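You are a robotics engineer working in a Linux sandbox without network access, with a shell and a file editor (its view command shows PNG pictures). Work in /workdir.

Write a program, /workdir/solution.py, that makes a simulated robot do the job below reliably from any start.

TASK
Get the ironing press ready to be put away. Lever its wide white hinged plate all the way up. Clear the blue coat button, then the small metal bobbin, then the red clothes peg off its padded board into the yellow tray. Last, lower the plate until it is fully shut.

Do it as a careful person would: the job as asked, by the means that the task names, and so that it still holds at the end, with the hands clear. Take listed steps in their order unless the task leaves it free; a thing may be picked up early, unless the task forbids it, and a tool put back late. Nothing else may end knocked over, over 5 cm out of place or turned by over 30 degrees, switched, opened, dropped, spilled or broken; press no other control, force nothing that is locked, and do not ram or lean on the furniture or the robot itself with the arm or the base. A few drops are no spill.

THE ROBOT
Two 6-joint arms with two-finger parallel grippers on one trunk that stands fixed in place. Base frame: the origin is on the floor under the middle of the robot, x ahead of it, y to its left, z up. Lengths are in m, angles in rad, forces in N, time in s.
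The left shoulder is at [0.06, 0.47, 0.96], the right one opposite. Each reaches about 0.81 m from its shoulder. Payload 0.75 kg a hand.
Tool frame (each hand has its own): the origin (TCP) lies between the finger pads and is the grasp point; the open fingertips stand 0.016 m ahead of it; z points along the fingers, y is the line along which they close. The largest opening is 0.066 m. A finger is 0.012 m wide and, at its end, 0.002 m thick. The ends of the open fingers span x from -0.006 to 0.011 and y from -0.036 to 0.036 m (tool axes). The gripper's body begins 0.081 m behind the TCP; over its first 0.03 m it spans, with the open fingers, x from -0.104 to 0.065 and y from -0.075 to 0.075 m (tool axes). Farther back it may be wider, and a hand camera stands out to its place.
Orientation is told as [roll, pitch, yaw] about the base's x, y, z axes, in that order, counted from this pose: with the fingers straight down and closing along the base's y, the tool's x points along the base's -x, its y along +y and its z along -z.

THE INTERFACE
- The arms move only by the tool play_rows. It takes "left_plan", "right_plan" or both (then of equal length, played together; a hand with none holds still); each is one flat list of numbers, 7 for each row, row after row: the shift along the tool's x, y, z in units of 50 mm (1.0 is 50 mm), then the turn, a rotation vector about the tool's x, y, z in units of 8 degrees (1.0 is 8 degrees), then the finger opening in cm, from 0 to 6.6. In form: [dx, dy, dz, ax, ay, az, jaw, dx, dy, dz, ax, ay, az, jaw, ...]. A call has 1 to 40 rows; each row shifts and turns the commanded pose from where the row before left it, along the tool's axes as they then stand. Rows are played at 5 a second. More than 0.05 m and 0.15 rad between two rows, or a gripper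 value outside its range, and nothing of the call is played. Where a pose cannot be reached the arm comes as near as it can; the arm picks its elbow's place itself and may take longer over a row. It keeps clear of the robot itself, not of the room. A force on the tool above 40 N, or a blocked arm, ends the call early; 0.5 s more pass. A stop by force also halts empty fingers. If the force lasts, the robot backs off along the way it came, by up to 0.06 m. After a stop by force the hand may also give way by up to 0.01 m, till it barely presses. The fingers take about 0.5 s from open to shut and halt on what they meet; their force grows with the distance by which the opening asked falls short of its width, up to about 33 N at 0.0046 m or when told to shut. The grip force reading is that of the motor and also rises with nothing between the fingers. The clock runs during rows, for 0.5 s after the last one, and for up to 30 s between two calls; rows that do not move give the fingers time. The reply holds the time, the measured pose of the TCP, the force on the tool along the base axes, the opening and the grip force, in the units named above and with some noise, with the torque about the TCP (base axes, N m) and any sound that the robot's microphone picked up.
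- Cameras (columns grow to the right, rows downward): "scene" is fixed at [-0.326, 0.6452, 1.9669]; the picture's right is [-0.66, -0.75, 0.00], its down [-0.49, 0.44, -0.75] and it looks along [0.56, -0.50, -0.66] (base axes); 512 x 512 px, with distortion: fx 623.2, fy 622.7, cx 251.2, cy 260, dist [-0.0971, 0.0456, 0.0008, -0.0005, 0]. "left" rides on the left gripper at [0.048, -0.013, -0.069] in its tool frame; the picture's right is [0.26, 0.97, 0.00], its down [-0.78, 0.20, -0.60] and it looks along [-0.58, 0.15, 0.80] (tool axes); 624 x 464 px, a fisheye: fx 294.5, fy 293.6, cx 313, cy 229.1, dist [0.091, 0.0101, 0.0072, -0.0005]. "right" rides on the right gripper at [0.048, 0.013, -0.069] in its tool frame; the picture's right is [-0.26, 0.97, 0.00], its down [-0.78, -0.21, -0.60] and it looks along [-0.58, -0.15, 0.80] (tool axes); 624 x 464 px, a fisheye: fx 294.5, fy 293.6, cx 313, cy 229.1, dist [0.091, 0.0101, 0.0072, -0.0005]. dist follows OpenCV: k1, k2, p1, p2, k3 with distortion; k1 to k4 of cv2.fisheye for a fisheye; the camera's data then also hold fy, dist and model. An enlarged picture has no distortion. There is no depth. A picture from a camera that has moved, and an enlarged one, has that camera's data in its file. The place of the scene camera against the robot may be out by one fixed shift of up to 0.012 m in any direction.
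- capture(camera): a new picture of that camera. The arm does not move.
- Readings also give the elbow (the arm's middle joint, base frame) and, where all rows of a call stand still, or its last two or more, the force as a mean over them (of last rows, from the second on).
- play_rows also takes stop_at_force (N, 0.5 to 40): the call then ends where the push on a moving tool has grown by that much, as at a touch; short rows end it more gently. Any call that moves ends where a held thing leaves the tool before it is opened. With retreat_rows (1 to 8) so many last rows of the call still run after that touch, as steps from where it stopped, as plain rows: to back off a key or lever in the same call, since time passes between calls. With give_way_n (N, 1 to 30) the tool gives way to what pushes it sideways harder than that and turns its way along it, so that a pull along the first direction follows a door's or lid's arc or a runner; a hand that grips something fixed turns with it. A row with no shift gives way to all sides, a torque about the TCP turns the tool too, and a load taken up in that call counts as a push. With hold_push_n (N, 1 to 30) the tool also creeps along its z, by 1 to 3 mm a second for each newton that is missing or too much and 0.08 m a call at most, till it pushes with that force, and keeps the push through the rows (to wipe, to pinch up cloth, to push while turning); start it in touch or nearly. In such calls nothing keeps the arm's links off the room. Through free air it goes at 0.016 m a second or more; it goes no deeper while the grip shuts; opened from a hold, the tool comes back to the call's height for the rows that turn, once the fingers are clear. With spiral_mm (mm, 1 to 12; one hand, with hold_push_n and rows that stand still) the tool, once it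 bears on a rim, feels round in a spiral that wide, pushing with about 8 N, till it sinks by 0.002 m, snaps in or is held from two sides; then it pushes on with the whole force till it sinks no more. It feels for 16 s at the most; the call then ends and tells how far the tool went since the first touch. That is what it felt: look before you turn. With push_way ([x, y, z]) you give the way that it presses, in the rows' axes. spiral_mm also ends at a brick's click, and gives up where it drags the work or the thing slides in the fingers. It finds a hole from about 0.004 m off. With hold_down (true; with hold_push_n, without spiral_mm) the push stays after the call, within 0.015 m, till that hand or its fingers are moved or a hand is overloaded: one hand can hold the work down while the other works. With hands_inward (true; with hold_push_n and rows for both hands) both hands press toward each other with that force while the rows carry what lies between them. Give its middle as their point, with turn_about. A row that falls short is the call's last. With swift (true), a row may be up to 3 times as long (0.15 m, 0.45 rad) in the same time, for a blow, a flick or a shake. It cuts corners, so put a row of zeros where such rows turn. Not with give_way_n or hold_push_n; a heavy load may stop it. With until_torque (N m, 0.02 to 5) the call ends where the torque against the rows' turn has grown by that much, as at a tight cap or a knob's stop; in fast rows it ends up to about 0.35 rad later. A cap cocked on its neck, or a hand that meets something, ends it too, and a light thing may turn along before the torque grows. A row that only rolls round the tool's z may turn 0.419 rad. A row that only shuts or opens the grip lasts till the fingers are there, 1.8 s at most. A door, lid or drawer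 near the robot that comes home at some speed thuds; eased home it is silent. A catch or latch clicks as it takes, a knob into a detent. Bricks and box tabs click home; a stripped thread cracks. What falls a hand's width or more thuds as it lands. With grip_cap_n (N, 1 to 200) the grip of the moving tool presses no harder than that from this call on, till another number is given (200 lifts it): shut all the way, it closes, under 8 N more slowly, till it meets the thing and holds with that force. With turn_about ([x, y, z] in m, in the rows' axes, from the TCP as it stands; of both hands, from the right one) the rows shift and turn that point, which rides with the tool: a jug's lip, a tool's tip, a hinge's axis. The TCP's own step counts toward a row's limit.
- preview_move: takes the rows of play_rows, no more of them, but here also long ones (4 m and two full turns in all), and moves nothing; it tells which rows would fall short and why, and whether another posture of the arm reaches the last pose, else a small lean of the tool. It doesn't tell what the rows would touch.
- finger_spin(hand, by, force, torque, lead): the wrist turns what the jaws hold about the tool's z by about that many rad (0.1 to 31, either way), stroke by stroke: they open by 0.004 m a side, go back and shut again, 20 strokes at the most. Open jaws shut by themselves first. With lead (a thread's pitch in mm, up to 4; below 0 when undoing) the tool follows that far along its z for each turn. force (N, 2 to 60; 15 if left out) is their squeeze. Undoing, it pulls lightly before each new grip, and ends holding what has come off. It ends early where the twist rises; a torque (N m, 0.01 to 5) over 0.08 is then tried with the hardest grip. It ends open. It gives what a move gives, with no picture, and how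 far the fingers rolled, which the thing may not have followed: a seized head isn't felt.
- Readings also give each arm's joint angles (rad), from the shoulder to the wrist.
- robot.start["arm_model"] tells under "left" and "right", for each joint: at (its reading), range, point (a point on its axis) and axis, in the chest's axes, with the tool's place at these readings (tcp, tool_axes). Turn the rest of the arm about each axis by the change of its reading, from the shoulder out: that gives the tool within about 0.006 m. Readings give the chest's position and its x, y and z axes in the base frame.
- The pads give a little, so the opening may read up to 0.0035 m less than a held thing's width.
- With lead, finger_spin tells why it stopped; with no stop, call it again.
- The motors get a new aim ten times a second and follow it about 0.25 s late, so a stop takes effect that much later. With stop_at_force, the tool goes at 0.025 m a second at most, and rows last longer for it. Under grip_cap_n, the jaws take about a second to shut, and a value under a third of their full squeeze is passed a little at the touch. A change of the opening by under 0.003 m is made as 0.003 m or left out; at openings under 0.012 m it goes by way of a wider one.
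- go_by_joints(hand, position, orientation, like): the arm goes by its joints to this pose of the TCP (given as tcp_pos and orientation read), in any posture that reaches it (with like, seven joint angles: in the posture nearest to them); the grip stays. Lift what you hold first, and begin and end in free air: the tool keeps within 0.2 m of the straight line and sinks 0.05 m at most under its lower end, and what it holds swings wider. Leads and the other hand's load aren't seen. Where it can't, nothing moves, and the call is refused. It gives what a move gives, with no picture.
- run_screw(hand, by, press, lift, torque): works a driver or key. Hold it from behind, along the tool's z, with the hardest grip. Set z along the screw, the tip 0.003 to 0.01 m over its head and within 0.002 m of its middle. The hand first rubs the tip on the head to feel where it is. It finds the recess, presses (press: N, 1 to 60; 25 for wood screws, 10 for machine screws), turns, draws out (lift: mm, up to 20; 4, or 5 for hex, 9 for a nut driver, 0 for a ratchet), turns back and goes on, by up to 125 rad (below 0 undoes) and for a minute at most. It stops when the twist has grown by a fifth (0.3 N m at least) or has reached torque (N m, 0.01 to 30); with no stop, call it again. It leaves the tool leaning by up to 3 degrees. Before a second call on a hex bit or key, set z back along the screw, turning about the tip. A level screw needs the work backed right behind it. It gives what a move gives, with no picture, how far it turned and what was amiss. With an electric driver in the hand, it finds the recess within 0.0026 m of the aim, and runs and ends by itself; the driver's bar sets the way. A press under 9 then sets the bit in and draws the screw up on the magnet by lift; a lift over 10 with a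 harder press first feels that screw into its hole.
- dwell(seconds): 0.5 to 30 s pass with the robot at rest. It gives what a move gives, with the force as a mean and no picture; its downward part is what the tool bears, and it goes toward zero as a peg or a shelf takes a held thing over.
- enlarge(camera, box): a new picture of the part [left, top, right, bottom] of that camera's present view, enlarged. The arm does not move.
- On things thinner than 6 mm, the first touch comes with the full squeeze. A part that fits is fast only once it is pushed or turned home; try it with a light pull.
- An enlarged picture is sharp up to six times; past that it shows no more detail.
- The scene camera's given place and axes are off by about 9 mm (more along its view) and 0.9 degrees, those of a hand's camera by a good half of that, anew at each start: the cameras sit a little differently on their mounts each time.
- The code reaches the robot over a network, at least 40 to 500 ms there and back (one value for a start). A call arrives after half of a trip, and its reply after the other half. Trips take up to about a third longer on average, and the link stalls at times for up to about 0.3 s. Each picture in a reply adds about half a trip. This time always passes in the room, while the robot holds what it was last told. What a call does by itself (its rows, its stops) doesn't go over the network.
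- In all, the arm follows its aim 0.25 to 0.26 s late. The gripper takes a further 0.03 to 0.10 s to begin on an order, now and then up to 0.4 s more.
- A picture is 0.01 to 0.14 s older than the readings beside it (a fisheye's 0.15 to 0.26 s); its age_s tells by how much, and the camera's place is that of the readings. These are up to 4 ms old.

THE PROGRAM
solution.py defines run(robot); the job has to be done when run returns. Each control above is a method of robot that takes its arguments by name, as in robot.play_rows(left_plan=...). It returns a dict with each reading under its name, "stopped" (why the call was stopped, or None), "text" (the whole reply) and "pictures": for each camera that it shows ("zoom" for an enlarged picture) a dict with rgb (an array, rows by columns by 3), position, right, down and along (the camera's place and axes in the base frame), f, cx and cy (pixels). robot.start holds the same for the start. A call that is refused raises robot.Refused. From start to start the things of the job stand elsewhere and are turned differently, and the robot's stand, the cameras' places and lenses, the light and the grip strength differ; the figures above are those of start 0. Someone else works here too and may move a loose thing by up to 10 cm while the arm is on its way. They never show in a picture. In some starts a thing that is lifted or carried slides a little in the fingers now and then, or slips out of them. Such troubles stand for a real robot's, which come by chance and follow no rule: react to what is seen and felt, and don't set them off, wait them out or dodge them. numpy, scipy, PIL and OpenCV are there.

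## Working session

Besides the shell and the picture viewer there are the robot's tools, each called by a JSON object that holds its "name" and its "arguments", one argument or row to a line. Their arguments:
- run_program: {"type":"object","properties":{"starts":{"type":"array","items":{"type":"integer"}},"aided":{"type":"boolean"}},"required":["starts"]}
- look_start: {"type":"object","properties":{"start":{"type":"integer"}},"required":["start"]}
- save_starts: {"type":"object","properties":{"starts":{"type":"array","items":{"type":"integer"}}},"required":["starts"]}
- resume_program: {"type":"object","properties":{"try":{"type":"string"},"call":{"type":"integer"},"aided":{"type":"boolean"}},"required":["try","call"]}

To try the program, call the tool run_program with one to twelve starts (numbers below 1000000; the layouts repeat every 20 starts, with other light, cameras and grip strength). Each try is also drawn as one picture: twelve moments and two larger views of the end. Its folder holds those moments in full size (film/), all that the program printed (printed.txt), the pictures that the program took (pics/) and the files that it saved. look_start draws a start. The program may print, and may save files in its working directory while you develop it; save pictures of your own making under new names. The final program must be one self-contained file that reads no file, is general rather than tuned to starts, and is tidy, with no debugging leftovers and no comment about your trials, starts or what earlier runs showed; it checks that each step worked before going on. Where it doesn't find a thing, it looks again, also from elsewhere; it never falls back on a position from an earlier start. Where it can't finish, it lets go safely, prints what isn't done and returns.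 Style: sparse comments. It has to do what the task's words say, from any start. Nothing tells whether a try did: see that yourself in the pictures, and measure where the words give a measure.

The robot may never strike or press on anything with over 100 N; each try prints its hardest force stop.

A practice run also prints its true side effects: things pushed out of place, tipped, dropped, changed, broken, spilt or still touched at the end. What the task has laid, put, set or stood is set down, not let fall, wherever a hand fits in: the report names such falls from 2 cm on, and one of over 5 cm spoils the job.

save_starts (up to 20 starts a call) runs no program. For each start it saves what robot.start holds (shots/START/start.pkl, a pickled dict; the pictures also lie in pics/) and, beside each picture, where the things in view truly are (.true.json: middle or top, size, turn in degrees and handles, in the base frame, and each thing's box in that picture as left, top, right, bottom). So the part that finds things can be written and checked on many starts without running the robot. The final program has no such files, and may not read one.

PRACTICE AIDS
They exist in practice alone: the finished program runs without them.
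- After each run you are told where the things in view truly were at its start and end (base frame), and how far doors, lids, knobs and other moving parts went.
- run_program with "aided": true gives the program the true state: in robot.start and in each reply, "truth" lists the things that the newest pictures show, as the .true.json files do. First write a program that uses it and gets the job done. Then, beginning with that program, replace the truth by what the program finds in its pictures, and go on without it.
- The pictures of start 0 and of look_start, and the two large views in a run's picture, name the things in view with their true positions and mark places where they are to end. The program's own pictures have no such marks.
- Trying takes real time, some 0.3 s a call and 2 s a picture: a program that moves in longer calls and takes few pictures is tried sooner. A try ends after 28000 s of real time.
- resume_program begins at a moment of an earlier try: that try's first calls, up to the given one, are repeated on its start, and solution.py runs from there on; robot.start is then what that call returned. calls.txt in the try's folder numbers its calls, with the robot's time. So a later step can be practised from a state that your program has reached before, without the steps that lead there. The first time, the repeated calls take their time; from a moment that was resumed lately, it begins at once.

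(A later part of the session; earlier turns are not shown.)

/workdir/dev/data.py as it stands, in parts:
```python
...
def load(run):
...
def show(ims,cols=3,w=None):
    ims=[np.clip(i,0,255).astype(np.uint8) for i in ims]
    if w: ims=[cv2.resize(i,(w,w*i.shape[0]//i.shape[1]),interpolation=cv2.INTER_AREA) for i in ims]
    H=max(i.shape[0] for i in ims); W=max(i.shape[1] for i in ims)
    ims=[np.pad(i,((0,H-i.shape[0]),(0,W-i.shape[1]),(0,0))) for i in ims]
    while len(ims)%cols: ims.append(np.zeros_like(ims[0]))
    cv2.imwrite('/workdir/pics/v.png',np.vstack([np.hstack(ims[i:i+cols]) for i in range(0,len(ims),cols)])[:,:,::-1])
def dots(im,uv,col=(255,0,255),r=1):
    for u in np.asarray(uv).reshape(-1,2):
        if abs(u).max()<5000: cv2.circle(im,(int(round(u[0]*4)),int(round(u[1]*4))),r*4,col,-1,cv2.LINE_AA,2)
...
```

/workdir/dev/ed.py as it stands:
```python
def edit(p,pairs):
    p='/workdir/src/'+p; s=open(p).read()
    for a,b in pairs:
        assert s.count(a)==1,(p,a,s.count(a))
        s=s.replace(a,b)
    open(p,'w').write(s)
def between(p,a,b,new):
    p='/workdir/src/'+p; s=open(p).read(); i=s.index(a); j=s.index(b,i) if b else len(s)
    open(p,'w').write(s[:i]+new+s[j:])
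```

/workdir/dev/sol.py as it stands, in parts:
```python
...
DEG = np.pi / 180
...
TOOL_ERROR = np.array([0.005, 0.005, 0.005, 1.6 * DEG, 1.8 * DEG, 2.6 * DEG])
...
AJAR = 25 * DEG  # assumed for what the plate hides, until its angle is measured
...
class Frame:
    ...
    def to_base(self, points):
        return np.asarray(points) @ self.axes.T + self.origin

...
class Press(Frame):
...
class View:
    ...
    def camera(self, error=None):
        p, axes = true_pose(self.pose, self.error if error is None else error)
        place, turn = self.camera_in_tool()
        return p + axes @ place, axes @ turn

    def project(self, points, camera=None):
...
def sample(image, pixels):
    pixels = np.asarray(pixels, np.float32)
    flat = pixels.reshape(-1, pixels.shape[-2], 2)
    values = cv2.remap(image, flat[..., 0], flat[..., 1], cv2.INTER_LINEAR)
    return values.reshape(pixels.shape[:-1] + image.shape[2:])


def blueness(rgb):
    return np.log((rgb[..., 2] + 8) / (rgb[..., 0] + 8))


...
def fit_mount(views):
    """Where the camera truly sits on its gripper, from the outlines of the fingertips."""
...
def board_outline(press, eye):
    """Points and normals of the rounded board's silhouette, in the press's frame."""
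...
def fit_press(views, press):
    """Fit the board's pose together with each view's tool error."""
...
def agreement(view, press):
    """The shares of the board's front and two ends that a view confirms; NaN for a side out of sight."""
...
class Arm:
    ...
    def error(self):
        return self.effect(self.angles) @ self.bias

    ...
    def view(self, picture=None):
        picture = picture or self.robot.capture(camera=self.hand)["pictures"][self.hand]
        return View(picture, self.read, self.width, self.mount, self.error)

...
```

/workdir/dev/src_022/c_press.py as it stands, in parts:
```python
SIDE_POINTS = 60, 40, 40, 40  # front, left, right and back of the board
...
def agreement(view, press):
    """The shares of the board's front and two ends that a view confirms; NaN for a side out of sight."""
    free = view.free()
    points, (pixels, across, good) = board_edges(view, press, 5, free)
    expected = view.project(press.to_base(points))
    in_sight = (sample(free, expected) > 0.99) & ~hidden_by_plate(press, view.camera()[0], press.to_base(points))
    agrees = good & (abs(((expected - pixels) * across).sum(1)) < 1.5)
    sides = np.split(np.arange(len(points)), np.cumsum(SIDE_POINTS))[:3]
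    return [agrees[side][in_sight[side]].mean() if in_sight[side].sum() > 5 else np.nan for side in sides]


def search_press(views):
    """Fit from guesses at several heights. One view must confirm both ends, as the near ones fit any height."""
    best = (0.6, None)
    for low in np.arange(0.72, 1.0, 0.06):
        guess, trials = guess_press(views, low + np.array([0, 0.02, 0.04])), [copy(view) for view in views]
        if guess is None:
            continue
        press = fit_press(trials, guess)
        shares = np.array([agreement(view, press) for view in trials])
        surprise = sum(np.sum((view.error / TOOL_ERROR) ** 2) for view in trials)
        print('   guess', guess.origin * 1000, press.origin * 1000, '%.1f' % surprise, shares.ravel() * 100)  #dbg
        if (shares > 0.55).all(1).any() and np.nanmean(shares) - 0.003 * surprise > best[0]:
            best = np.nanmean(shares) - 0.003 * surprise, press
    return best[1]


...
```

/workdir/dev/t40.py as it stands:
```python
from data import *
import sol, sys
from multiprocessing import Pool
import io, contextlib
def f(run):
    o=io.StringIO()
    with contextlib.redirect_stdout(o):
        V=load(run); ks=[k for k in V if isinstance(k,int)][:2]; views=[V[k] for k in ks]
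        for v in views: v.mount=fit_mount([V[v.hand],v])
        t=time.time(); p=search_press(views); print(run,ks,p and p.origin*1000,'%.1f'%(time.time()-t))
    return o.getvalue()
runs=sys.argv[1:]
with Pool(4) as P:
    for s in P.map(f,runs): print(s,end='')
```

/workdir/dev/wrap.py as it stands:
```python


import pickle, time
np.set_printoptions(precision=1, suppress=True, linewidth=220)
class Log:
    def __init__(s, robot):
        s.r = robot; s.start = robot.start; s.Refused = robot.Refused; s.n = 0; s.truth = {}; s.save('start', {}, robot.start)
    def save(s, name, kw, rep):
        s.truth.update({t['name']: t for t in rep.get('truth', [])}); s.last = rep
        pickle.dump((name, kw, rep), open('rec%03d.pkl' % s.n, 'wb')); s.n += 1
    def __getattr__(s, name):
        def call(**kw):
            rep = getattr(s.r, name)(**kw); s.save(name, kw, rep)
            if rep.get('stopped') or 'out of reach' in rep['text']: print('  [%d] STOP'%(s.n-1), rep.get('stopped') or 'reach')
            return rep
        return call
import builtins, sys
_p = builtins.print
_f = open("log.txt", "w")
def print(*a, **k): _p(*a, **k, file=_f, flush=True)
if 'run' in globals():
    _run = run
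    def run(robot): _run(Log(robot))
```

```bash
cd /workdir/dev; head -16 ../runs/022_start33/log.txt | cut -c1-140; cat > t41.py <<'E'
from data import *
V=load('022_start33'); views=[V[2],V[4]]
for v in views: v.mount=fit_mount([V[v.hand],v])
ims=[]
for p in (Press([.5063,-.0314,.9229],.9*DEG,AJAR),Press([.53,-.04,.885],0,AJAR)):
  vs=[copy(v) for v in views]; p=fit_press(vs,p); print(p.origin*1000,[np.r_[v.error[:3]*1000,v.error[3:]/DEG] for v in vs],[np.array(agreement(v,p))*100 for v in vs])
  for v in vs:
    im=np.clip(v.rgb,0,255).astype(np.uint8).copy()
    dots(im,v.project(p.to_base(board_outline(p,v.camera()[0])[0]))[::2]); ims.append(im[:260])
show(ims,2)
E
python t41.py
```

```text
   guess [620. -36. 760.] [573.2 -34.1 817.1] 4.5 [ 95.  100.    0.   95.   11.8 100. ]
   guess [604. -36. 780.] [589.4 -34.4 789.1] 5.4 [ 96.7 100.    0.   96.7  37.5 100. ]
   guess [556. -28. 860.] [531.1 -31.8 884.6] 2.3 [ 96.7 100.    0.   95.  100.  100. ]
   guess [532. -20. 900.] [530.4 -31.1 885.5] 2.3 [ 91.7 100.    0.   96.7 100.  100. ]
   guess [476. -28. 980.] [505.6 -30.8 924.1] 1.5 [ 81.7 100.    nan  90.   94.4  95.5]
press [506.3 -31.4 922.9] 0.9 22.5 [-0.3  1.2 -5.4]
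grip -0.20 held 23.6 true 25.0 F [ 0  1 -7] w 0.0 1.14 bz 0.887
grip -0.20 held 22.2 true 22.7 F [3 7 0] w 0.0 1.19 bz 0.887
grip -0.20 held 17.7 true 22.7 F [2 9 0] w 0.0179 1.23 bz 0.887
grip -0.20 held 16.8 true 22.6 F [2 7 0] w 0.0166 1.27 bz 0.887
grip -0.20 held 17.2 true 22.6 F [2 9 1] w 0.0138 1.29 bz 0.887
   look: expected 22.5 seen 20.4 true 22.6 tipped -0.01 score 1.30
   shift [-27.1  78.6  26.2]
goal 20.4 push 12.0 sw -0.19 held 20.3 true 22.6 F [  0   9 -13] w 0.0136 1.30 bz 0.887
goal 23.3 push 12.1 sw -0.11 held 22.1 true 24.4 F [ 3 21 -8] w 0.0138 1.32 bz 0.887
goal 25.1 push 13.9 sw -0.06 held 24.8 true 26.9 F [ 2 20 -7] w 0.0138 1.34 bz 0.887
[506.4 -31.3 923.1] [array([ 0.2, -0.3,  0.1,  0.5, -0.2,  1.9]), array([-0.2,  0.2, -0.1, -1.3,  0.2, -0.9])] [array([83.3, 94.7,  nan]), array([90. , 94.4, 95.5])]
[530.6 -31.7 885.1] [array([ 0.5, -1.4,  0.1,  0.7, -0.7,  1.8]), array([-0.5,  1.3, -0.1, -1.6, -0.3, -1.2])] [array([ 95., 100.,   0.]), array([ 96.7, 100. , 100. ])]
```

View /workdir/pics/v.png

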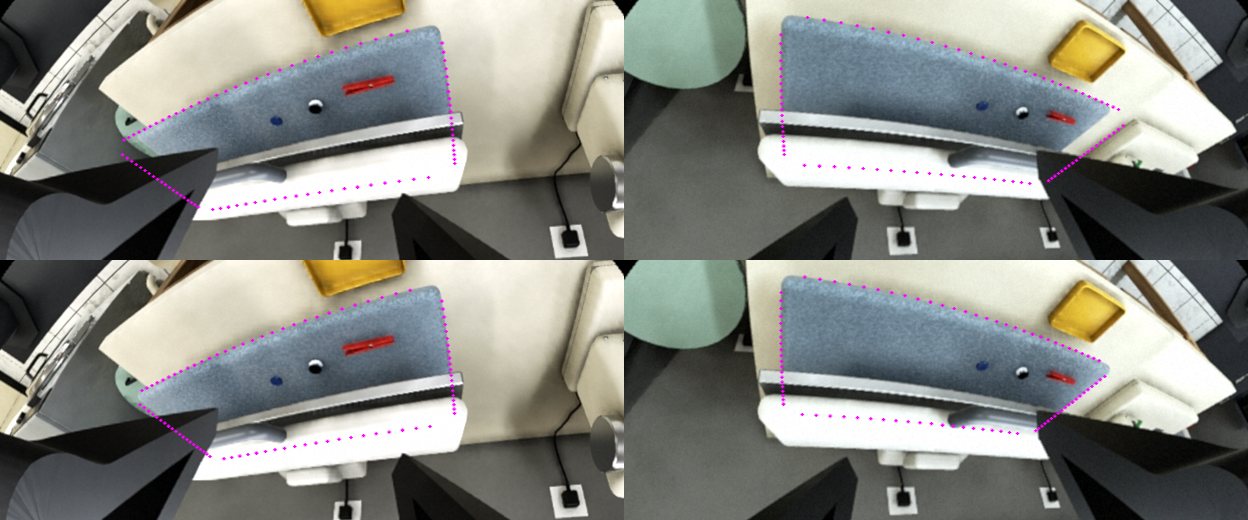

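```bash
cd /workdir/dev; cat > e1.py <<'E'
from ed import *
edit('c_press.py',[
('''"""The shares of the board's front and two ends that a view confirms; NaN for a side out of sight."""''',
 '''"""The shares of the board's front and two ends where a view shows an edge with cloth inside it."""'''),
('''    agrees = good & (abs(((expected - pixels) * across).sum(1)) < 1.5)
    sides = np.split(np.arange(len(points)), np.cumsum(SIDE_POINTS))[:3]
    return [agrees[side][in_sight[side]].mean() if in_sight[side].sum() > 5 else np.nan for side in sides]
''','''    inside = sample(blueness(cv2.blur(view.rgb, (3, 3))), view.project(press.to_base(points * [0.9, 0.94, 0])))
    agrees = good & (abs(((expected - pixels) * across).sum(1)) < 1.5) & (inside > np.median(inside[:SIDE_POINTS[0]]) - 0.1)
    agreement.d = np.median(inside[60:100][in_sight[60:100]]) - np.median(inside[:60])  #dbg
    sides = np.split(np.arange(len(points)), np.cumsum(SIDE_POINTS))[:3]
    return [np.sum((agrees & in_sight)[side]) / max(in_sight[side].sum(), 8) for side in sides]
'''),
('''        surprise = sum(np.sum((view.error / TOOL_ERROR) ** 2) for view in trials)
''',''),
("'%.1f' % surprise,","'%.2f' % agreement.d,"),
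('''        if (shares > 0.55).all(1).any() and np.nanmean(shares) - 0.003 * surprise > best[0]:
            best = np.nanmean(shares) - 0.003 * surprise, press
''','''        if (shares > 0.55).all(1).any() and shares.mean() > best[0]:
            best = shares.mean(), press
'''),
("best = (0.6, None)","best = (0.55, None)"),
])
E
python e1.py; python t40.py 022_start33 022_start24 022_start26 022_start29 022_start32 022_start36 021_start2 021_start8 021_start5 021_start14 019_start11 018_start1 018_start0 018_start7 018_start10 017_start3 2>&1 | grep -v "Warn\|ret =\|return" | awk '/guess/{split($0,a,"]"); print "    " a[2] "]" a[3] "]"; next} {print}' | grep -v " 7[0-9][0-9]\.[0-9 ]*\]" | cut -c1-90
```

```text
     [573.2 -34.1 817.1] -0.04 [ 95. 100.   0.  95.   0. 100.]
     [531.1 -31.8 884.6] -0.03 [ 96.7 100.    0.   95.  100.  100. ]
     [530.4 -31.1 885.5] -0.03 [ 91.7 100.    0.   96.7 100.  100. ]
     [505.6 -30.8 924.1] -0.36 [81.7 89.5  0.  88.3  0.  86.4]
022_start33 [2, 4] [531.1 -31.8 884.6] 5.7
     [633.2 -36.2 819.2] -0.06 [ 96.7  95.5   0.   93.3   0.  100. ]
     [582.9 -34.7 883.7] -0.03 [ 96.7 100.    0.   91.7  94.4 100. ]
     [582.3 -33.9 884.2] -0.03 [ 95.  100.    0.   91.7  94.4 100. ]
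     [552.1 -33.3 924.4] -0.28 [83.3 84.6  0.  88.3  0.  88.9]
022_start24 [2, 4] [582.9 -34.7 883.7] 5.9
     [658.6 -91.8 804.2] -0.03 [ 80.4  96.2   0.   93.3  13.6 100. ]
     [657.8 -91.9 804.8] -0.03 [ 80.4 100.    0.   91.7  13.6 100. ]
     [583.4 -81.7 892.3] -0.02 [ 72.2  96.2   0.   90.   25.  100. ]
     [583.4 -81.7 892.7] -0.02 [ 75.   96.2   0.   90.   25.  100. ]
     [582.1 -80.5 894.1] -0.02 [ 75.  100.    0.   91.7  25.  100. ]
022_start26 [2, 4] None 5.9
     [581.9 -33.1 886.5] -0.03 [ 91.7 100.    0.   96.7  93.3 100. ]
     [580.8 -32.4 887.6] -0.03 [ 91.7 100.    0.   90.   93.3  92. ]
     [ 530.9 -167.   974.3] -0.03 [55.   5.   0.  73.3 47.4  0. ]
022_start29 [2, 4] [581.9 -33.1 886.5] 6.2
     [581.1  23.6 801.1] -0.04 [ 93.3 100.    0.   96.7  23.5 100. ]
     [528.8  11.8 885. ] -0.04 [ 91.7 100.    0.   96.7 100.  100. ]
     [527.5  12.1 886.8] -0.04 [ 95.  100.    0.   93.3 100.  100. ]
     [ 464.8 -128.   991.1] -0.10 [71.4 10.   0.  89.8 48.3  0. ]
022_start32 [2, 4] [528.8  11.8 885. ] 6.3
     [542.2 -43.8 885. ] -0.06 [ 88.3 100.    0.   95.   86.7 100. ]
     [541.8 -44.3 885.3] -0.06 [ 88.3 100.    0.   95.   86.7 100. ]
     [517.8 -41.8 923.8] -0.40 [81.4 85.7  0.  88.3  0.  86.4]
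022_start36 [2, 4] [542.2 -43.8 885. ] 5.8
     [577.5 -89.3 880.1] -0.04 [ 96.7 100.    0.   96.7  94.1 100. ]
     [ 550.9 -248.   920. ] -0.04 [76.  10.   0.  71.4 15.4  0. ]
     [ 510.3 -211.8  978.1] -0.03 [79.5 10.   0.  76.8 55.6  0. ]
021_start2 [2, 4] [577.5 -89.3 880.1] 6.0
     [576.4 -39.  882.4] -0.03 [ 95.  100.   10.   90.   95.5  96. ]
     [576.3 -39.  882.7] -0.03 [ 93.3 100.   10.   88.3  95.5  96. ]
     [ 507.2 -176.   979.3] -0.02 [55.   5.   0.  66.7 93.3  0. ]
021_start8 [2, 4] [576.4 -39.  882.4] 5.7
     [ 582.5 -101.   869.3] -0.03 [ 93.3  93.5   0.   96.7 100.  100. ]
     [581.5 -98.7 871.5] -0.03 [ 96.7  93.5   0.   98.3 100.  100. ]
     [581.5 -97.8 872.3] -0.03 [ 96.7  93.5   0.   95.   95.7 100. ]
     [548.  -92.  916.9] -0.37 [85.  77.4  0.  86.7  0.  88.5]
021_start5 [2, 4] [581.5 -98.7 871.5] 6.0
     [596.3 -88.3 800.8] -0.00 [ 95.   94.4   0.   98.3  41.2 100. ]
     [532.8 -80.2 890.5] -0.05 [ 93.3 100.    0.   98.3  94.7 100. ]
     [532.5 -80.2 891.1] -0.05 [ 93.3 100.    0.  100.   94.7 100. ]
     [505.2 -75.9 933.1] -0.39 [81.7 73.9  0.  90.   0.  81.8]
021_start14 [2, 4] [532.5 -80.2 891.1] 6.1
     [537.8 -99.7 883.1] -0.03 [ 91.7  95.5   0.   96.6 100.  100. ]
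     [537.7 -99.8 883.4] -0.03 [ 93.3 100.    0.   96.6 100.  100. ]
     [509.7 -93.4 922.6] -0.35 [80.  79.2  0.  87.9  0.  95. ]
019_start11 [2, 4] [537.7 -99.8 883.4] 5.5
     [550.7 -33.8 810. ] -0.11 [ 90.  100.    0.   88.1   0.  100. ]
     [517.4 -29.6 878.4] -0.05 [ 90.  100.   26.7  93.3 100.  100. ]
     [517.4 -30.  878.8] -0.05 [ 90.  100.   26.7  90.   94.1 100. ]
     [491.8 -26.6 920.2] -0.38 [ 80. 100.   0.  85.   0.  85.]
018_start1 [2, 4] [517.4 -29.6 878.4] 6.1
     [583.3   7.8 883.4] -0.03 [ 91.7  95.8  25.   93.3  94.1 100. ]
     [583.3   7.4 883.7] -0.03 [ 93.3 100.   25.   95.   94.1 100. ]
     [556.    5.6 918.8] -0.35 [81.7 92.3  0.  83.3  0.  85.2]
018_start0 [2, 4] [583.3   7.4 883.7] 5.5
     [549.   -5.8 880.2] -0.02 [100. 100.   0. 100. 100. 100.]
     [548.4  -5.9 881. ] -0.02 [ 96.7 100.    0.   91.7 100.  100. ]
     [ 483.9 -146.7  980.1] -0.00 [57.6 10.   0.  74.1 93.3  0. ]
018_start7 [2, 4] [549.   -5.8 880.2] 6.0
     [618.1  33.8 801. ] -0.03 [ 96.7 100.    0.   93.3   0.  100. ]
     [572.3  15.6 877.8] -0.05 [91.7 95.5 33.3 95.  88.2 95.8]
     [572.1  15.2 878. ] -0.05 [ 91.7 100.   33.3  93.3  76.5  95.8]
     [539.1  20.7 917.7] -0.36 [81.7 95.7  0.  86.7  0.  88.5]
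018_start10 [2, 4] [572.3  15.6 877.8] 5.7
     [570.8 -29.2 877.9] -0.01 [ 91.7  95.2  50.   91.7 100.  100. ]
     [570.3 -28.6 878.7] -0.01 [ 91.7 100.   50.   91.7 100.  100. ]
     [570.  -29.  878.9] -0.01 [ 85.  100.   50.   93.3 100.  100. ]
     [536.  -26.8 921.6] -0.32 [78.3 95.5  0.  86.7  0.  88.9]
017_start3 [2, 4] [570.3 -28.6 878.7] 5.5
```

```bash
cd /workdir/dev; head -12 ../runs/022_start26/log.txt | cut -c1-120; sed -i "s/022_start33/022_start26/; s/(Press(\[.5063.*AJAR)):/(Press([.58,-.09,.885],0,AJAR),):/" t41.py; python t41.py
```

```text
   guess [692. -92. 760.] [658.6 -91.8 804.2] 1.5 [ 82.6  96.2   nan  93.3  13.6 100. ]
   guess [ 676. -100.  800.] [657.8 -91.9 804.8] 1.5 [ 82.6 100.    nan  91.7  13.6 100. ]
   guess [604. -68. 880.] [583.4 -81.7 892.3] 2.8 [ 77.8  96.2   nan  90.    nan 100. ]
   guess [596. -76. 900.] [583.4 -81.7 892.7] 2.8 [ 80.6  96.2   nan  90.    nan 100. ]
   guess [548. -60. 960.] [582.1 -80.5 894.1] 2.9 [ 80.6 100.    nan  91.7   nan 100. ]
   guess [692. -92. 760.] [662.3 -94.2 784.7] 1.6 [ 98.3 100.    nan  95.   17.6 100. ]
   guess [ 684. -100.  780.] [649.3 -92.3 804.7] 1.5 [ 98.3 100.    nan  93.3  23.5 100. ]
   guess [604. -68. 880.] [588.1 -80.1 893.4] 1.9 [ 91.5 100.    nan  96.7  87.5 100. ]
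   guess [596. -76. 900.] [588.  -80.1 893.8] 2.0 [ 88.1 100.    nan  95.   87.5 100. ]
   guess [556. -68. 960.] [587.1 -78.7 895.3] 2.1 [ 89.8 100.    nan  95.   87.5 100. ]
press [588.  -80.2 893.5] 1.2 24.5 [-3.8 -4.4 -5.2]
grip -0.20 held 23.8 true 24.2 F [13 16  3] w 0.0138 1.33 bz 0.887
[583.2 -82.2 892.1] [array([-0.6,  2.6, -0.5, -0.3,  1.3,  2.5]), array([ 0.6, -2.6,  0.4, -0.2,  1.5, -0.1])] [array([75. , 96.2,  0. ]), array([ 91.7,  25. , 100. ])]
```

View /workdir/pics/v.png

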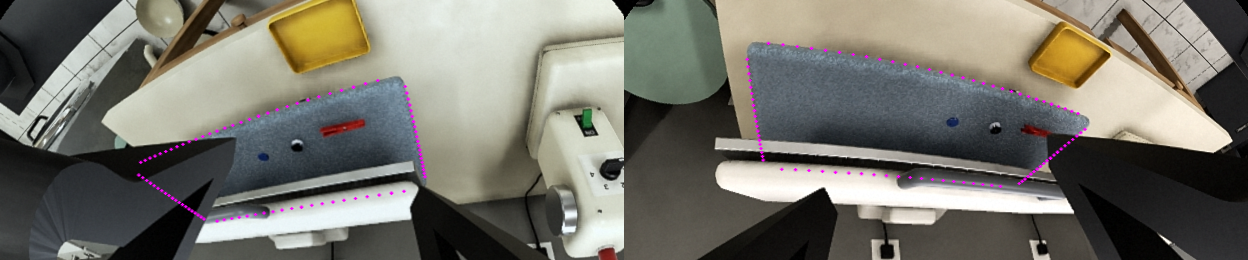

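```bash
cd /workdir; cat dev/build.sh; wc -l src/*.py
```

```text
#!/bin/bash
# usage: build.sh [dev]  -> solution.py
cd /workdir
cat src/*.py > dev/sol.py
if [ "$1" = "dev" ]; then cat dev/sol.py dev/wrap.py > solution.py; else grep -v '#dbg$' dev/sol.py | cat -s > /tmp/s.py; grep -v '#dbg$' dev/sol.py > solution.py; fi
  108 src/a_geom.py
  161 src/b_view.py
  184 src/c_press.py
  100 src/c_things.py
  231 src/d_arm.py
  145 src/e_scene.py
  183 src/f_job.py
  258 src/g_clear.py
   40 src/z_run.py
 1410 total
```

```bash
cd /workdir; cat src/a_geom.py src/b_view.py src/c_press.py
```

```text
"""Open the ironing press, clear its board into the tray, and shut it again."""
from collections import namedtuple
from copy import copy

import cv2
import numpy as np
from scipy.optimize import least_squares
from scipy.spatial.transform import Rotation

DEG = np.pi / 180
X, Y, Z = np.eye(3)
TOOL_DOWN = np.diag([-1.0, 1.0, -1.0])

# Fingertips in the tool frame.
TIP_Z, TIP_NEAR, TIP_FAR = 0.016, 0.0075, -0.0025
TIP = np.array([(TIP_NEAR + TIP_FAR) / 2, 0.0, TIP_Z])
OPEN = 0.066
TOOL_ERROR = np.array([0.005, 0.005, 0.005, 1.6 * DEG, 1.8 * DEG, 2.6 * DEG])

# The press in its own frame: origin in the middle of the board's top, x towards the hinge.
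BOARD_X, BOARD_Y, BOARD_THICK, BOARD_ROUND = 0.14, 0.30, 0.022, 0.008
HINGE = np.array([0.18, 0.0, 0.065])
TABLE_Z = -0.085
PLATE_TRAVEL = 60 * DEG
AJAR = 25 * DEG  # assumed for what the plate hides, until its angle is measured

# The plate as it lies when shut, from the hinge.
BAR = np.array([-0.3646, 0.0, -0.032])
BAR_RADIUS, BAR_HALF = 0.009, 0.10
PLATE_LOW, PLATE_HIGH = np.array([-0.32, -0.30, -0.065]), np.array([-0.04, 0.30, -0.012])
SHOE_DROOP = 1 * DEG


class Trouble(Exception):
    pass


def unit(v):
    v = np.asarray(v, float)
    return v / (np.linalg.norm(v, axis=-1, keepdims=True) + 1e-12)


def rot(vector):
    return Rotation.from_rotvec(vector).as_matrix()


def rotvec(matrix):
    return Rotation.from_matrix(matrix).as_rotvec()


def line(a, b, count):
    return np.linspace(np.asarray(a, float), np.asarray(b, float), count)


def leaning(heading, lean, spin=0.0):
    """Tool axes with the fingers down, leaning towards heading, and spun about the vertical."""
    return rot(Z * heading) @ rot(-Y * lean) @ rot(Z * spin) @ TOOL_DOWN


def read_pose(reply, hand):
    turn = Rotation.from_euler("xyz", reply[hand + "_orientation"]).as_matrix()
    return np.array(reply[hand + "_tcp_pos"], float), turn @ TOOL_DOWN


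def true_pose(pose, error):
    """A read pose corrected by a shift (base axes) and a turn (tool axes)."""
    return pose[0] + error[:3], pose[1] @ rot(error[3:])


def box_distance(points, low, high):
    """Distance from a box, below zero inside it."""
    beyond = np.maximum(low - points, points - high)
    return np.linalg.norm(np.maximum(beyond, 0), axis=-1) + np.minimum(beyond.max(-1), 0)


class Frame:
    """A level frame."""

    def __init__(self, origin, yaw):
        self.origin, self.yaw, self.axes = np.array(origin, float), yaw, rot(Z * yaw)

    def to_base(self, points):
        return np.asarray(points) @ self.axes.T + self.origin

    def to_local(self, points):
        return (np.asarray(points) - self.origin) @ self.axes


class Press(Frame):
    def __init__(self, origin, yaw, angle=None):
        super().__init__(origin, yaw)
        self.angle = angle

    def from_plate(self, points, angle):
        return self.to_base(np.asarray(points) @ rot(Y * angle).T + HINGE)

    def to_plate(self, points, angle):
        return (self.to_local(points) - HINGE) @ rot(Y * angle)

    def tangent(self, angle):
        """The way the bar goes as the plate opens."""
        return self.axes @ rot(Y * angle) @ unit(np.cross(Y, BAR))

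    def angle_at(self, bar_point):
        arm = self.to_local(bar_point) - HINGE
        return np.arctan2(arm[2], -arm[0]) - np.arctan2(BAR[2], -BAR[0])


class View:
    """A hand camera's picture together with the tool pose it was taken from."""

    def __init__(self, picture, pose, opening, mount, error):
        self.picture, self.pose, self.opening = picture, pose, opening
        self.mount, self.error = mount.copy(), error.copy()
        self.rgb = picture["rgb"].astype(np.float32)
        self.focal = np.array([picture["f"], picture.get("fy", picture["f"])])
        self.centre = np.array([picture["cx"], picture["cy"]])
        self.dist = picture["dist"] if picture.get("model") == "fisheye" else None
        u, _, vt = np.linalg.svd(np.array([picture[k] for k in ("right", "down", "along")]).T)
        self.seat = pose[1].T @ (np.array(picture["position"]) - pose[0]), pose[1].T @ u @ vt

    def camera_in_tool(self, mount=None):
        mount = self.mount if mount is None else mount
        return self.seat[0] + mount[:3], rot(mount[3:]) @ self.seat[1]

    def tool(self):
        return true_pose(self.pose, self.error)

    def camera(self, error=None):
        p, axes = true_pose(self.pose, self.error if error is None else error)
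        place, turn = self.camera_in_tool()
        return p + axes @ place, axes @ turn

    def project(self, points, camera=None):
        place, axes = camera or self.camera()
        q = (np.asarray(points) - place) @ axes
        if self.dist is None:
            return q[..., :2] / np.maximum(q[..., 2:], 1e-6) * self.focal + self.centre
        radius = np.linalg.norm(q[..., :2], axis=-1, keepdims=True) + 1e-12
        angle = np.minimum(np.arctan2(radius, q[..., 2:]), 1.5)
        return q[..., :2] / radius * self.bend(angle) * self.focal + self.centre

    def bend(self, angle):
        return angle * np.polyval([*self.dist[::-1], 1.0], angle ** 2)

    def rays(self, pixels):
        q = (np.asarray(pixels, float) - self.centre) / self.focal
        if self.dist is None:
            return unit(np.concatenate([q, np.ones_like(q[..., :1])], -1)) @ self.camera()[1].T
        angles = np.linspace(0, 1.5, 600)
        angle = np.interp(np.linalg.norm(q, axis=-1, keepdims=True), self.bend(angles), angles)
        return np.concatenate([unit(q) * np.sin(angle), np.cos(angle)], -1) @ self.camera()[1].T

    def on_level(self, pixels, height):
        place, rays = self.camera()[0], self.rays(pixels)
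        return place + rays * (height - place[2]) / np.minimum(rays[..., 2:], -1e-3)

    def free(self):
        """Mask of the pixels that show neither the fingers nor the lens's dark corners."""
        height, width = self.rgb.shape[:2]
        mask = np.ones((height, width), np.float32)
        if self.dist is not None:
            v, u = np.mgrid[:height, :width]
            mask[np.hypot(u - self.centre[0], v - self.centre[1]) > 1.2 * self.focal[0]] = 0
        for side in (-1, 1):
            hull = FINGER_HULL * [1, side, 1] + [0, side * self.opening / 2, 0]
            wires = np.concatenate([line(a, hull, 8).reshape(-1, 3) for a in hull[:, None] + 0 * hull])
            pixels = np.clip(self.project(wires, self.camera_in_tool()), -3000, 3000)
            cv2.fillConvexPoly(mask, cv2.convexHull(pixels.astype(np.int32)), 0)
        return cv2.erode(mask, np.ones((5, 5), np.uint8), borderValue=0)


FINGER_HULL = np.array([
    [TIP_NEAR, 0, TIP_Z], [TIP_FAR, 0, TIP_Z], [TIP_NEAR, 0.0015, TIP_Z],
    [-0.027, 0.006, -0.048], [0.0135, 0.029, -0.032], [0.022, 0.004, -0.048],
    [0.0, 0.05, -0.048], [-0.015, 0.02, -0.068], [0.02, 0.03, -0.068]])


def sample(image, pixels):
    pixels = np.asarray(pixels, np.float32)
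    flat = pixels.reshape(-1, pixels.shape[-2], 2)
    values = cv2.remap(image, flat[..., 0], flat[..., 1], cv2.INTER_LINEAR)
    return values.reshape(pixels.shape[:-1] + image.shape[2:])


def blueness(rgb):
    return np.log((rgb[..., 2] + 8) / (rgb[..., 0] + 8))


def grey(rgb):
    return rgb.mean(-1)


def find_edges(view, points, normals, reach, accept, camera=None, free=None, side=3.0):
    """Search across an expected outline; return the edge pixels, their normals and which count."""
    pixels = view.project(points, camera)
    across = unit(view.project(points + 1e-4 * normals, camera) - pixels)
    along = across[:, ::-1] * [1, -1]
    steps = np.arange(-reach - side, reach + side + 0.1, 0.5)
    track = pixels[:, None] + steps[:, None] * across[:, None]
    colours = np.mean([sample(view.rgb, track + k * along[:, None]) for k in (-2, -1, 0, 1, 2)], 0)
    colours = cv2.GaussianBlur(colours, (7, 1), 1.0)
    n = int(2 * side)
    inside, outside = colours[:, :-2 * n], colours[:, 2 * n:]
    slope = (colours[:, n + 1:1 - n] - colours[:, n - 1:-1 - n]) * unit(outside - inside)
    score = np.maximum(slope.sum(-1), 0) * accept(inside, outside)
    visible = sample(np.ones(view.rgb.shape[:2], np.float32) if free is None else free, track) > 0.99
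    score *= visible[:, :-2 * n] & visible[:, 2 * n:]
    rows = np.arange(len(points))
    best = np.clip((score * (1 - 0.3 * (steps[n:-n] / reach) ** 2)).argmax(1), 1, score.shape[1] - 2)
    before, peak, after = (score[rows, best + k] for k in (-1, 0, 1))
    good = (peak > 3) & (before > 0) & (after > 0) & (peak >= np.maximum(before, after))
    shift = 0.25 * (before - after) / np.minimum(before - 2 * peak + after, -1e-6)
    offset = steps[n:-n][best] + np.clip(shift, -0.25, 0.25)
    return pixels + offset[:, None] * across, across, good


def misfit(view, points, edges, camera):
    pixels, across, good = edges
    return ((view.project(points, camera) - pixels) * across).sum(1)[good]


def solve(residuals, guess, prior, spread, scale):
    """Least squares on softened pixel residuals with a Gaussian prior: the solution and its covariance."""
    def total(x):
        r = residuals(x) / scale
        return np.r_[np.sign(r) * np.sqrt(np.log1p(r * r)) * 0.6, (x - prior) / spread]
    fit = least_squares(total, guess, x_scale=spread, max_nfev=25)
    return fit.x, np.linalg.inv(fit.jac.T @ fit.jac)


def finger_outline(opening):
    points, normals = [], []
    for side in (-1, 1):
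        flip, shift = np.array([1, side, 1]), Y * side * opening / 2
        near, far = np.array([TIP_NEAR, 0, TIP_Z]), np.array([TIP_FAR, 0, TIP_Z])
        inner, outer = np.array([-0.382, 0.098, -1]), np.array([0.124, 0.584, -1])
        for a, b in ((near - 0.002 * X, far + 0.002 * X),
                     (far + 0.002 * inner, far + 0.02 * inner),
                     (near + 0.0015 * Y + 0.002 * outer, near + 0.0015 * Y + 0.018 * outer)):
            points.append(line(a, b, 10) * flip + shift)
            normals.append(np.tile(unit((b - a) * flip), (10, 1)))
    return np.concatenate(points), np.concatenate(normals)


def fit_mount(views):
    """Where the camera truly sits on its gripper, from the outlines of the fingertips."""
    def against_light(inside, outside):
        return (grey(inside) < 110) & (grey(outside) > 1.25 * grey(inside) + 15)

    mount, outlines = np.zeros(6), []
    for view in views:
        points, directions = finger_outline(view.opening)
        normals = unit(np.cross(directions, points - view.seat[0]))
        cores = np.array([0.002, 0.004, 0.0]) + Y * view.opening / 2
        cores = cores * np.stack([np.ones(len(points)), np.sign(points[:, 1]), np.ones(len(points))], 1)
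        outlines.append((points, normals * np.sign(((points - cores) * normals).sum(1))[:, None]))
    spread = np.r_[[0.004] * 3, [0.3 * DEG] * 3]
    for reach, scale in ((24, 6), (12, 2), (5, 0.8), (3, 0.5)):
        edges = [find_edges(v, *o, reach * v.focal[0] / 300, against_light, v.camera_in_tool(mount))
                 for v, o in zip(views, outlines)]

        def residuals(m):
            return np.concatenate([misfit(v, o[0], e, v.camera_in_tool(m))
                                   for v, o, e in zip(views, outlines, edges)])
        mount = solve(residuals, mount, 0, spread, scale)[0]
    return mount


SIDE_POINTS = 60, 40, 40, 40  # front, left, right and back of the board


def guess_press(views, heights):
    """Coarse pose of the board at one of these heights: a bluish oblong with less blue before it and at both ends."""
    step, w = 0.008, BOARD_Y
    strips = [(0, 0.04, -w, w), (0, 0.1, -w, 0.04 - w), (0, 0.1, w - 0.04, w),
              (-0.05, -0.01, -w, w), (0, 0.1, -w - 0.04, -w), (0, 0.1, w, w + 0.04)]
    layers = [np.dstack([np.clip(blueness(v.rgb), -0.25, 0.3), np.ones(v.rgb.shape[:2])]) * v.free()[..., None]
              for v in views]
    grid = np.stack(np.meshgrid(np.arange(0.0, 1.0, step), np.arange(-0.9, 0.9, step), [0.0], indexing="ij"), -1)[:, :, 0]
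    best = (0.3, None)
    for height in heights:
        for yaw in np.arange(-24, 25, 6) * DEG:
            points = Press(Z * height, yaw).to_base(grid)
            score = 0
            for view, layer in zip(views, layers):
                sums = cv2.integral(sample(layer, view.project(points)))
                means = np.array([strip_mean(sums, np.round(np.array(strip) / step).astype(int)) for strip in strips])
                score = score + np.tanh(np.nan_to_num(means[:3] - means[3:]) / 0.15).mean(0) / len(views)
            i = np.unravel_index(score.argmax(), score.shape)
            if score[i] > best[0]:
                best = (score[i], Press(points[i] + rot(Z * yaw) @ X * BOARD_X, yaw, AJAR))
    return best[1]


def strip_mean(sums, strip):
    """Mean of the seen values in a box of these offsets around every cell of an integral image."""
    rows, columns = (np.clip(np.arange(n - 1) + ends[:, None], 0, n - 1)
                     for n, ends in zip(sums.shape, strip.reshape(2, 2)))
    band = sums[rows[1]] - sums[rows[0]]
    total, seen = np.moveaxis(band[:, columns[1]] - band[:, columns[0]], -1, 0)
    return np.where(seen > 0.25 * np.prod(strip[1::2] - strip[::2]), total / np.maximum(seen, 1), np.nan)


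def hidden_by_plate(press, eye, points):
    """Which points the shoe and its hood hide, or nearly hide, from the eye."""
    a, b = press.to_plate(eye, press.angle), press.to_plate(points, press.angle)
    along = np.where(abs(b - a) < 1e-9, 1e-9, b - a)
    low, high = (PLATE_LOW - 0.008 - a) / along, (PLATE_HIGH + 0.008 - a) / along
    enter, leave = np.minimum(low, high).max(-1), np.maximum(low, high).min(-1)
    return (enter < leave) & (enter < 1) & (leave > 0)


def board_outline(press, eye):
    """Points and normals of the rounded board's silhouette, in the press's frame."""
    seen_from = press.to_local(eye)
    x, y = BOARD_X - BOARD_ROUND, BOARD_Y - BOARD_ROUND
    points, normals = [], []
    sides = (([-x, -y, 0], [-x, y, 0], -X), ([-x, y, 0], [x, y, 0], Y),
             ([-x, -y, 0], [x, -y, 0], -Y), ([x, -y, 0], [x, y, 0], X))
    for (a, b, out), count in zip(sides, SIDE_POINTS):
        core = line(a, b, count + 4)[2:-2] - BOARD_ROUND * Z
        if (seen_from - core[0]) @ out > BOARD_ROUND:
            core[:, 2] = BOARD_ROUND - BOARD_THICK
        normal = unit(np.cross(np.subtract(b, a), core - seen_from))
        normal *= np.sign(normal @ out)[:, None]
        points.append(core + BOARD_ROUND * normal)
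        normals.append(normal)
    return np.concatenate(points), np.concatenate(normals)


def leaves_board(inside, outside):
    return (blueness(inside) - blueness(outside) > 0.06) & (grey(outside) > 0.5 * grey(inside))


def board_edges(view, press, reach, free):
    eye = view.camera()[0]
    points, normals = board_outline(press, eye)
    pixels, across, good = find_edges(view, press.to_base(points), normals @ press.axes.T, reach, leaves_board, free=free)
    return points, (pixels, across, good & ~hidden_by_plate(press, eye, press.to_base(points)))


def fit_press(views, press):
    """Fit the board's pose together with each view's tool error."""
    masks = [view.free() for view in views]
    prior = np.concatenate([press.origin, [press.yaw]] + [view.error for view in views])
    spread = np.concatenate([[0.05, 0.05, 0.05, 0.2]] + [TOOL_ERROR] * len(views))
    x = prior
    for reach, scale in ((30, 8), (16, 3), (8, 1), (4, 0.6)):
        found = [board_edges(view, press, reach, mask) for view, mask in zip(views, masks)]

        def residuals(x):
            trial = Press(x[:3], x[3])
            return np.concatenate([misfit(view, trial.to_base(points), edges, view.camera(error))
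                                   for view, (points, edges), error in zip(views, found, x[4:].reshape(-1, 6))])
        x = solve(residuals, x, prior, spread, scale)[0]
        press = Press(x[:3], x[3], press.angle)
        for view, error in zip(views, x[4:].reshape(-1, 6)):
            view.error = error
    return press


def agreement(view, press):
    """The shares of the board's front and two ends where a view shows an edge with cloth inside it."""
    free = view.free()
    points, (pixels, across, good) = board_edges(view, press, 5, free)
    expected = view.project(press.to_base(points))
    in_sight = (sample(free, expected) > 0.99) & ~hidden_by_plate(press, view.camera()[0], press.to_base(points))
    inside = sample(blueness(cv2.blur(view.rgb, (3, 3))), view.project(press.to_base(points * [0.9, 0.94, 0])))
    agrees = good & (abs(((expected - pixels) * across).sum(1)) < 1.5) & (inside > np.median(inside[:SIDE_POINTS[0]]) - 0.1)
    agreement.d = np.median(inside[60:100][in_sight[60:100]]) - np.median(inside[:60])  #dbg
    sides = np.split(np.arange(len(points)), np.cumsum(SIDE_POINTS))[:3]
    return [np.sum((agrees & in_sight)[side]) / max(in_sight[side].sum(), 8) for side in sides]


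def search_press(views):
    """Fit from guesses at several heights. One view must confirm both ends, as the near ones fit any height."""
    best = (0.55, None)
    for low in np.arange(0.72, 1.0, 0.06):
        guess, trials = guess_press(views, low + np.array([0, 0.02, 0.04])), [copy(view) for view in views]
        if guess is None:
            continue
        press = fit_press(trials, guess)
        shares = np.array([agreement(view, press) for view in trials])
        print('   guess', guess.origin * 1000, press.origin * 1000, '%.2f' % agreement.d, shares.ravel() * 100)  #dbg
        if (shares > 0.55).all(1).any() and shares.mean() > best[0]:
            best = shares.mean(), press
    return best[1]


def fit_error(view, press, prior, modes):
    """How much of each mode of tool error the board's outline shows, with the covariance; None if it doesn't fit."""
    free, amounts = view.free(), np.linalg.solve(modes, view.error - prior)
    first = np.clip(800 * np.linalg.norm(modes[3:]), 10, 30)
    for reach, scale in ((first, first / 4), (8, 2), (4, 0.7)):
        points, edges = board_edges(view, press, reach, free)

        def residuals(trial):
            return misfit(view, press.to_base(points), edges, view.camera(prior + modes @ trial))
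        amounts, covariance = solve(residuals, amounts, 0, np.ones(6), scale)
        view.error = prior + modes @ amounts
    fit_error.n = np.sum(abs(residuals(amounts)) < 1), np.linalg.norm(amounts)  #dbg
    if np.sum(abs(residuals(amounts)) < 1) < 20 or np.linalg.norm(amounts) > 5:
        view.error = prior
        return None
    return amounts, covariance


def tipping(view, press):
    """By how much the board's front edge shows the press to be tipped back over its rear foot."""
    points, (pixels, across, good) = board_edges(view, press, 10, view.free())
    front = pixels, across, good & (np.arange(len(points)) < SIDE_POINTS[0])
    foot = HINGE * X + TABLE_Z * Z
    level, tipped = (misfit(view, press.to_base((points - foot) @ rot(Y * turn).T + foot), front, None) for turn in (0, DEG))
    return DEG * np.median(level / (level - tipped)) if len(level) > 10 else 0.0


def board_cover(view, press):
    """A function that tells how much of the board looks covered though a given plate would leave it bare."""
    grid = np.meshgrid(np.linspace(-0.12, 0.12, 13), np.linspace(-0.25, 0.25, 9), [0])
    points = press.to_base(np.stack(grid, -1).reshape(-1, 3))
    pixels, eye = view.project(points), view.camera()[0]
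    blue = sample(blueness(cv2.blur(view.rgb, (5, 5))), pixels)
    covered = (blue < np.percentile(blue, 80) - 0.15) & (sample(view.free(), pixels) > 0.99)
    return lambda trial: np.mean(covered & ~hidden_by_plate(trial, eye, points))


def plate_angle(views, press, low, high):
    """The plate's angle between two bounds, or None: its front shows a metal strip, a dark gap and the white hood."""
    angles = np.arange(low, high, 0.1 * DEG)
    heights = np.array([-0.077, -0.067, -0.059, -0.048, -0.040, -0.035, -0.030, -0.025])
    front = np.stack(np.broadcast_arrays(PLATE_LOW[0] + 0.003 * (heights[:, None] > -0.05),
                                         np.linspace(-0.27, 0.27, 40), heights[:, None]), -1)
    total, weight = 0, 1e-6
    for view in views:
        wrongly_bare = board_cover(view, press)
        pixels = view.project([press.from_plate(front, angle) for angle in angles])
        seen = (sample(view.free(), pixels) > 0.99).all(1)
        lights = sample(cv2.GaussianBlur(np.log(grey(view.rgb) + 20), (0, 0), 0.6), pixels)
        below, strip, gap, hood = lights[:, :2].max(1), lights[:, 2], lights[:, 3], lights[:, 4:].min(1)
        eye = np.array([press.to_plate(view.camera()[0], angle) for angle in angles]) - PLATE_LOW
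        from_below = np.clip(4 * eye[:, 2:] / eye[:, :1] - 0.5, 0, 1)
        fits = (from_below * (np.tanh(2 * (strip - below)) + np.tanh(2 * (hood - below)))
                + (1 - from_below) * (np.tanh(hood - gap) + np.tanh(2 * (hood - below)) / 2 + np.tanh(2 * (strip - gap)) / 4))
        wrong = np.array([wrongly_bare(Press(press.origin, press.yaw, angle)) for angle in angles])
        fits -= 4 * (wrong - wrong.min())[:, None]
        total, weight = total + (seen * fits).sum(1), weight + np.maximum(seen.sum(1), 8)
    score = total / weight
    plate_angle.score = score  #dbg
    best = score.argmax()
    return angles[best] + SHOE_DROOP * from_below[best, 0] if score[best] > 0.4 else None
```

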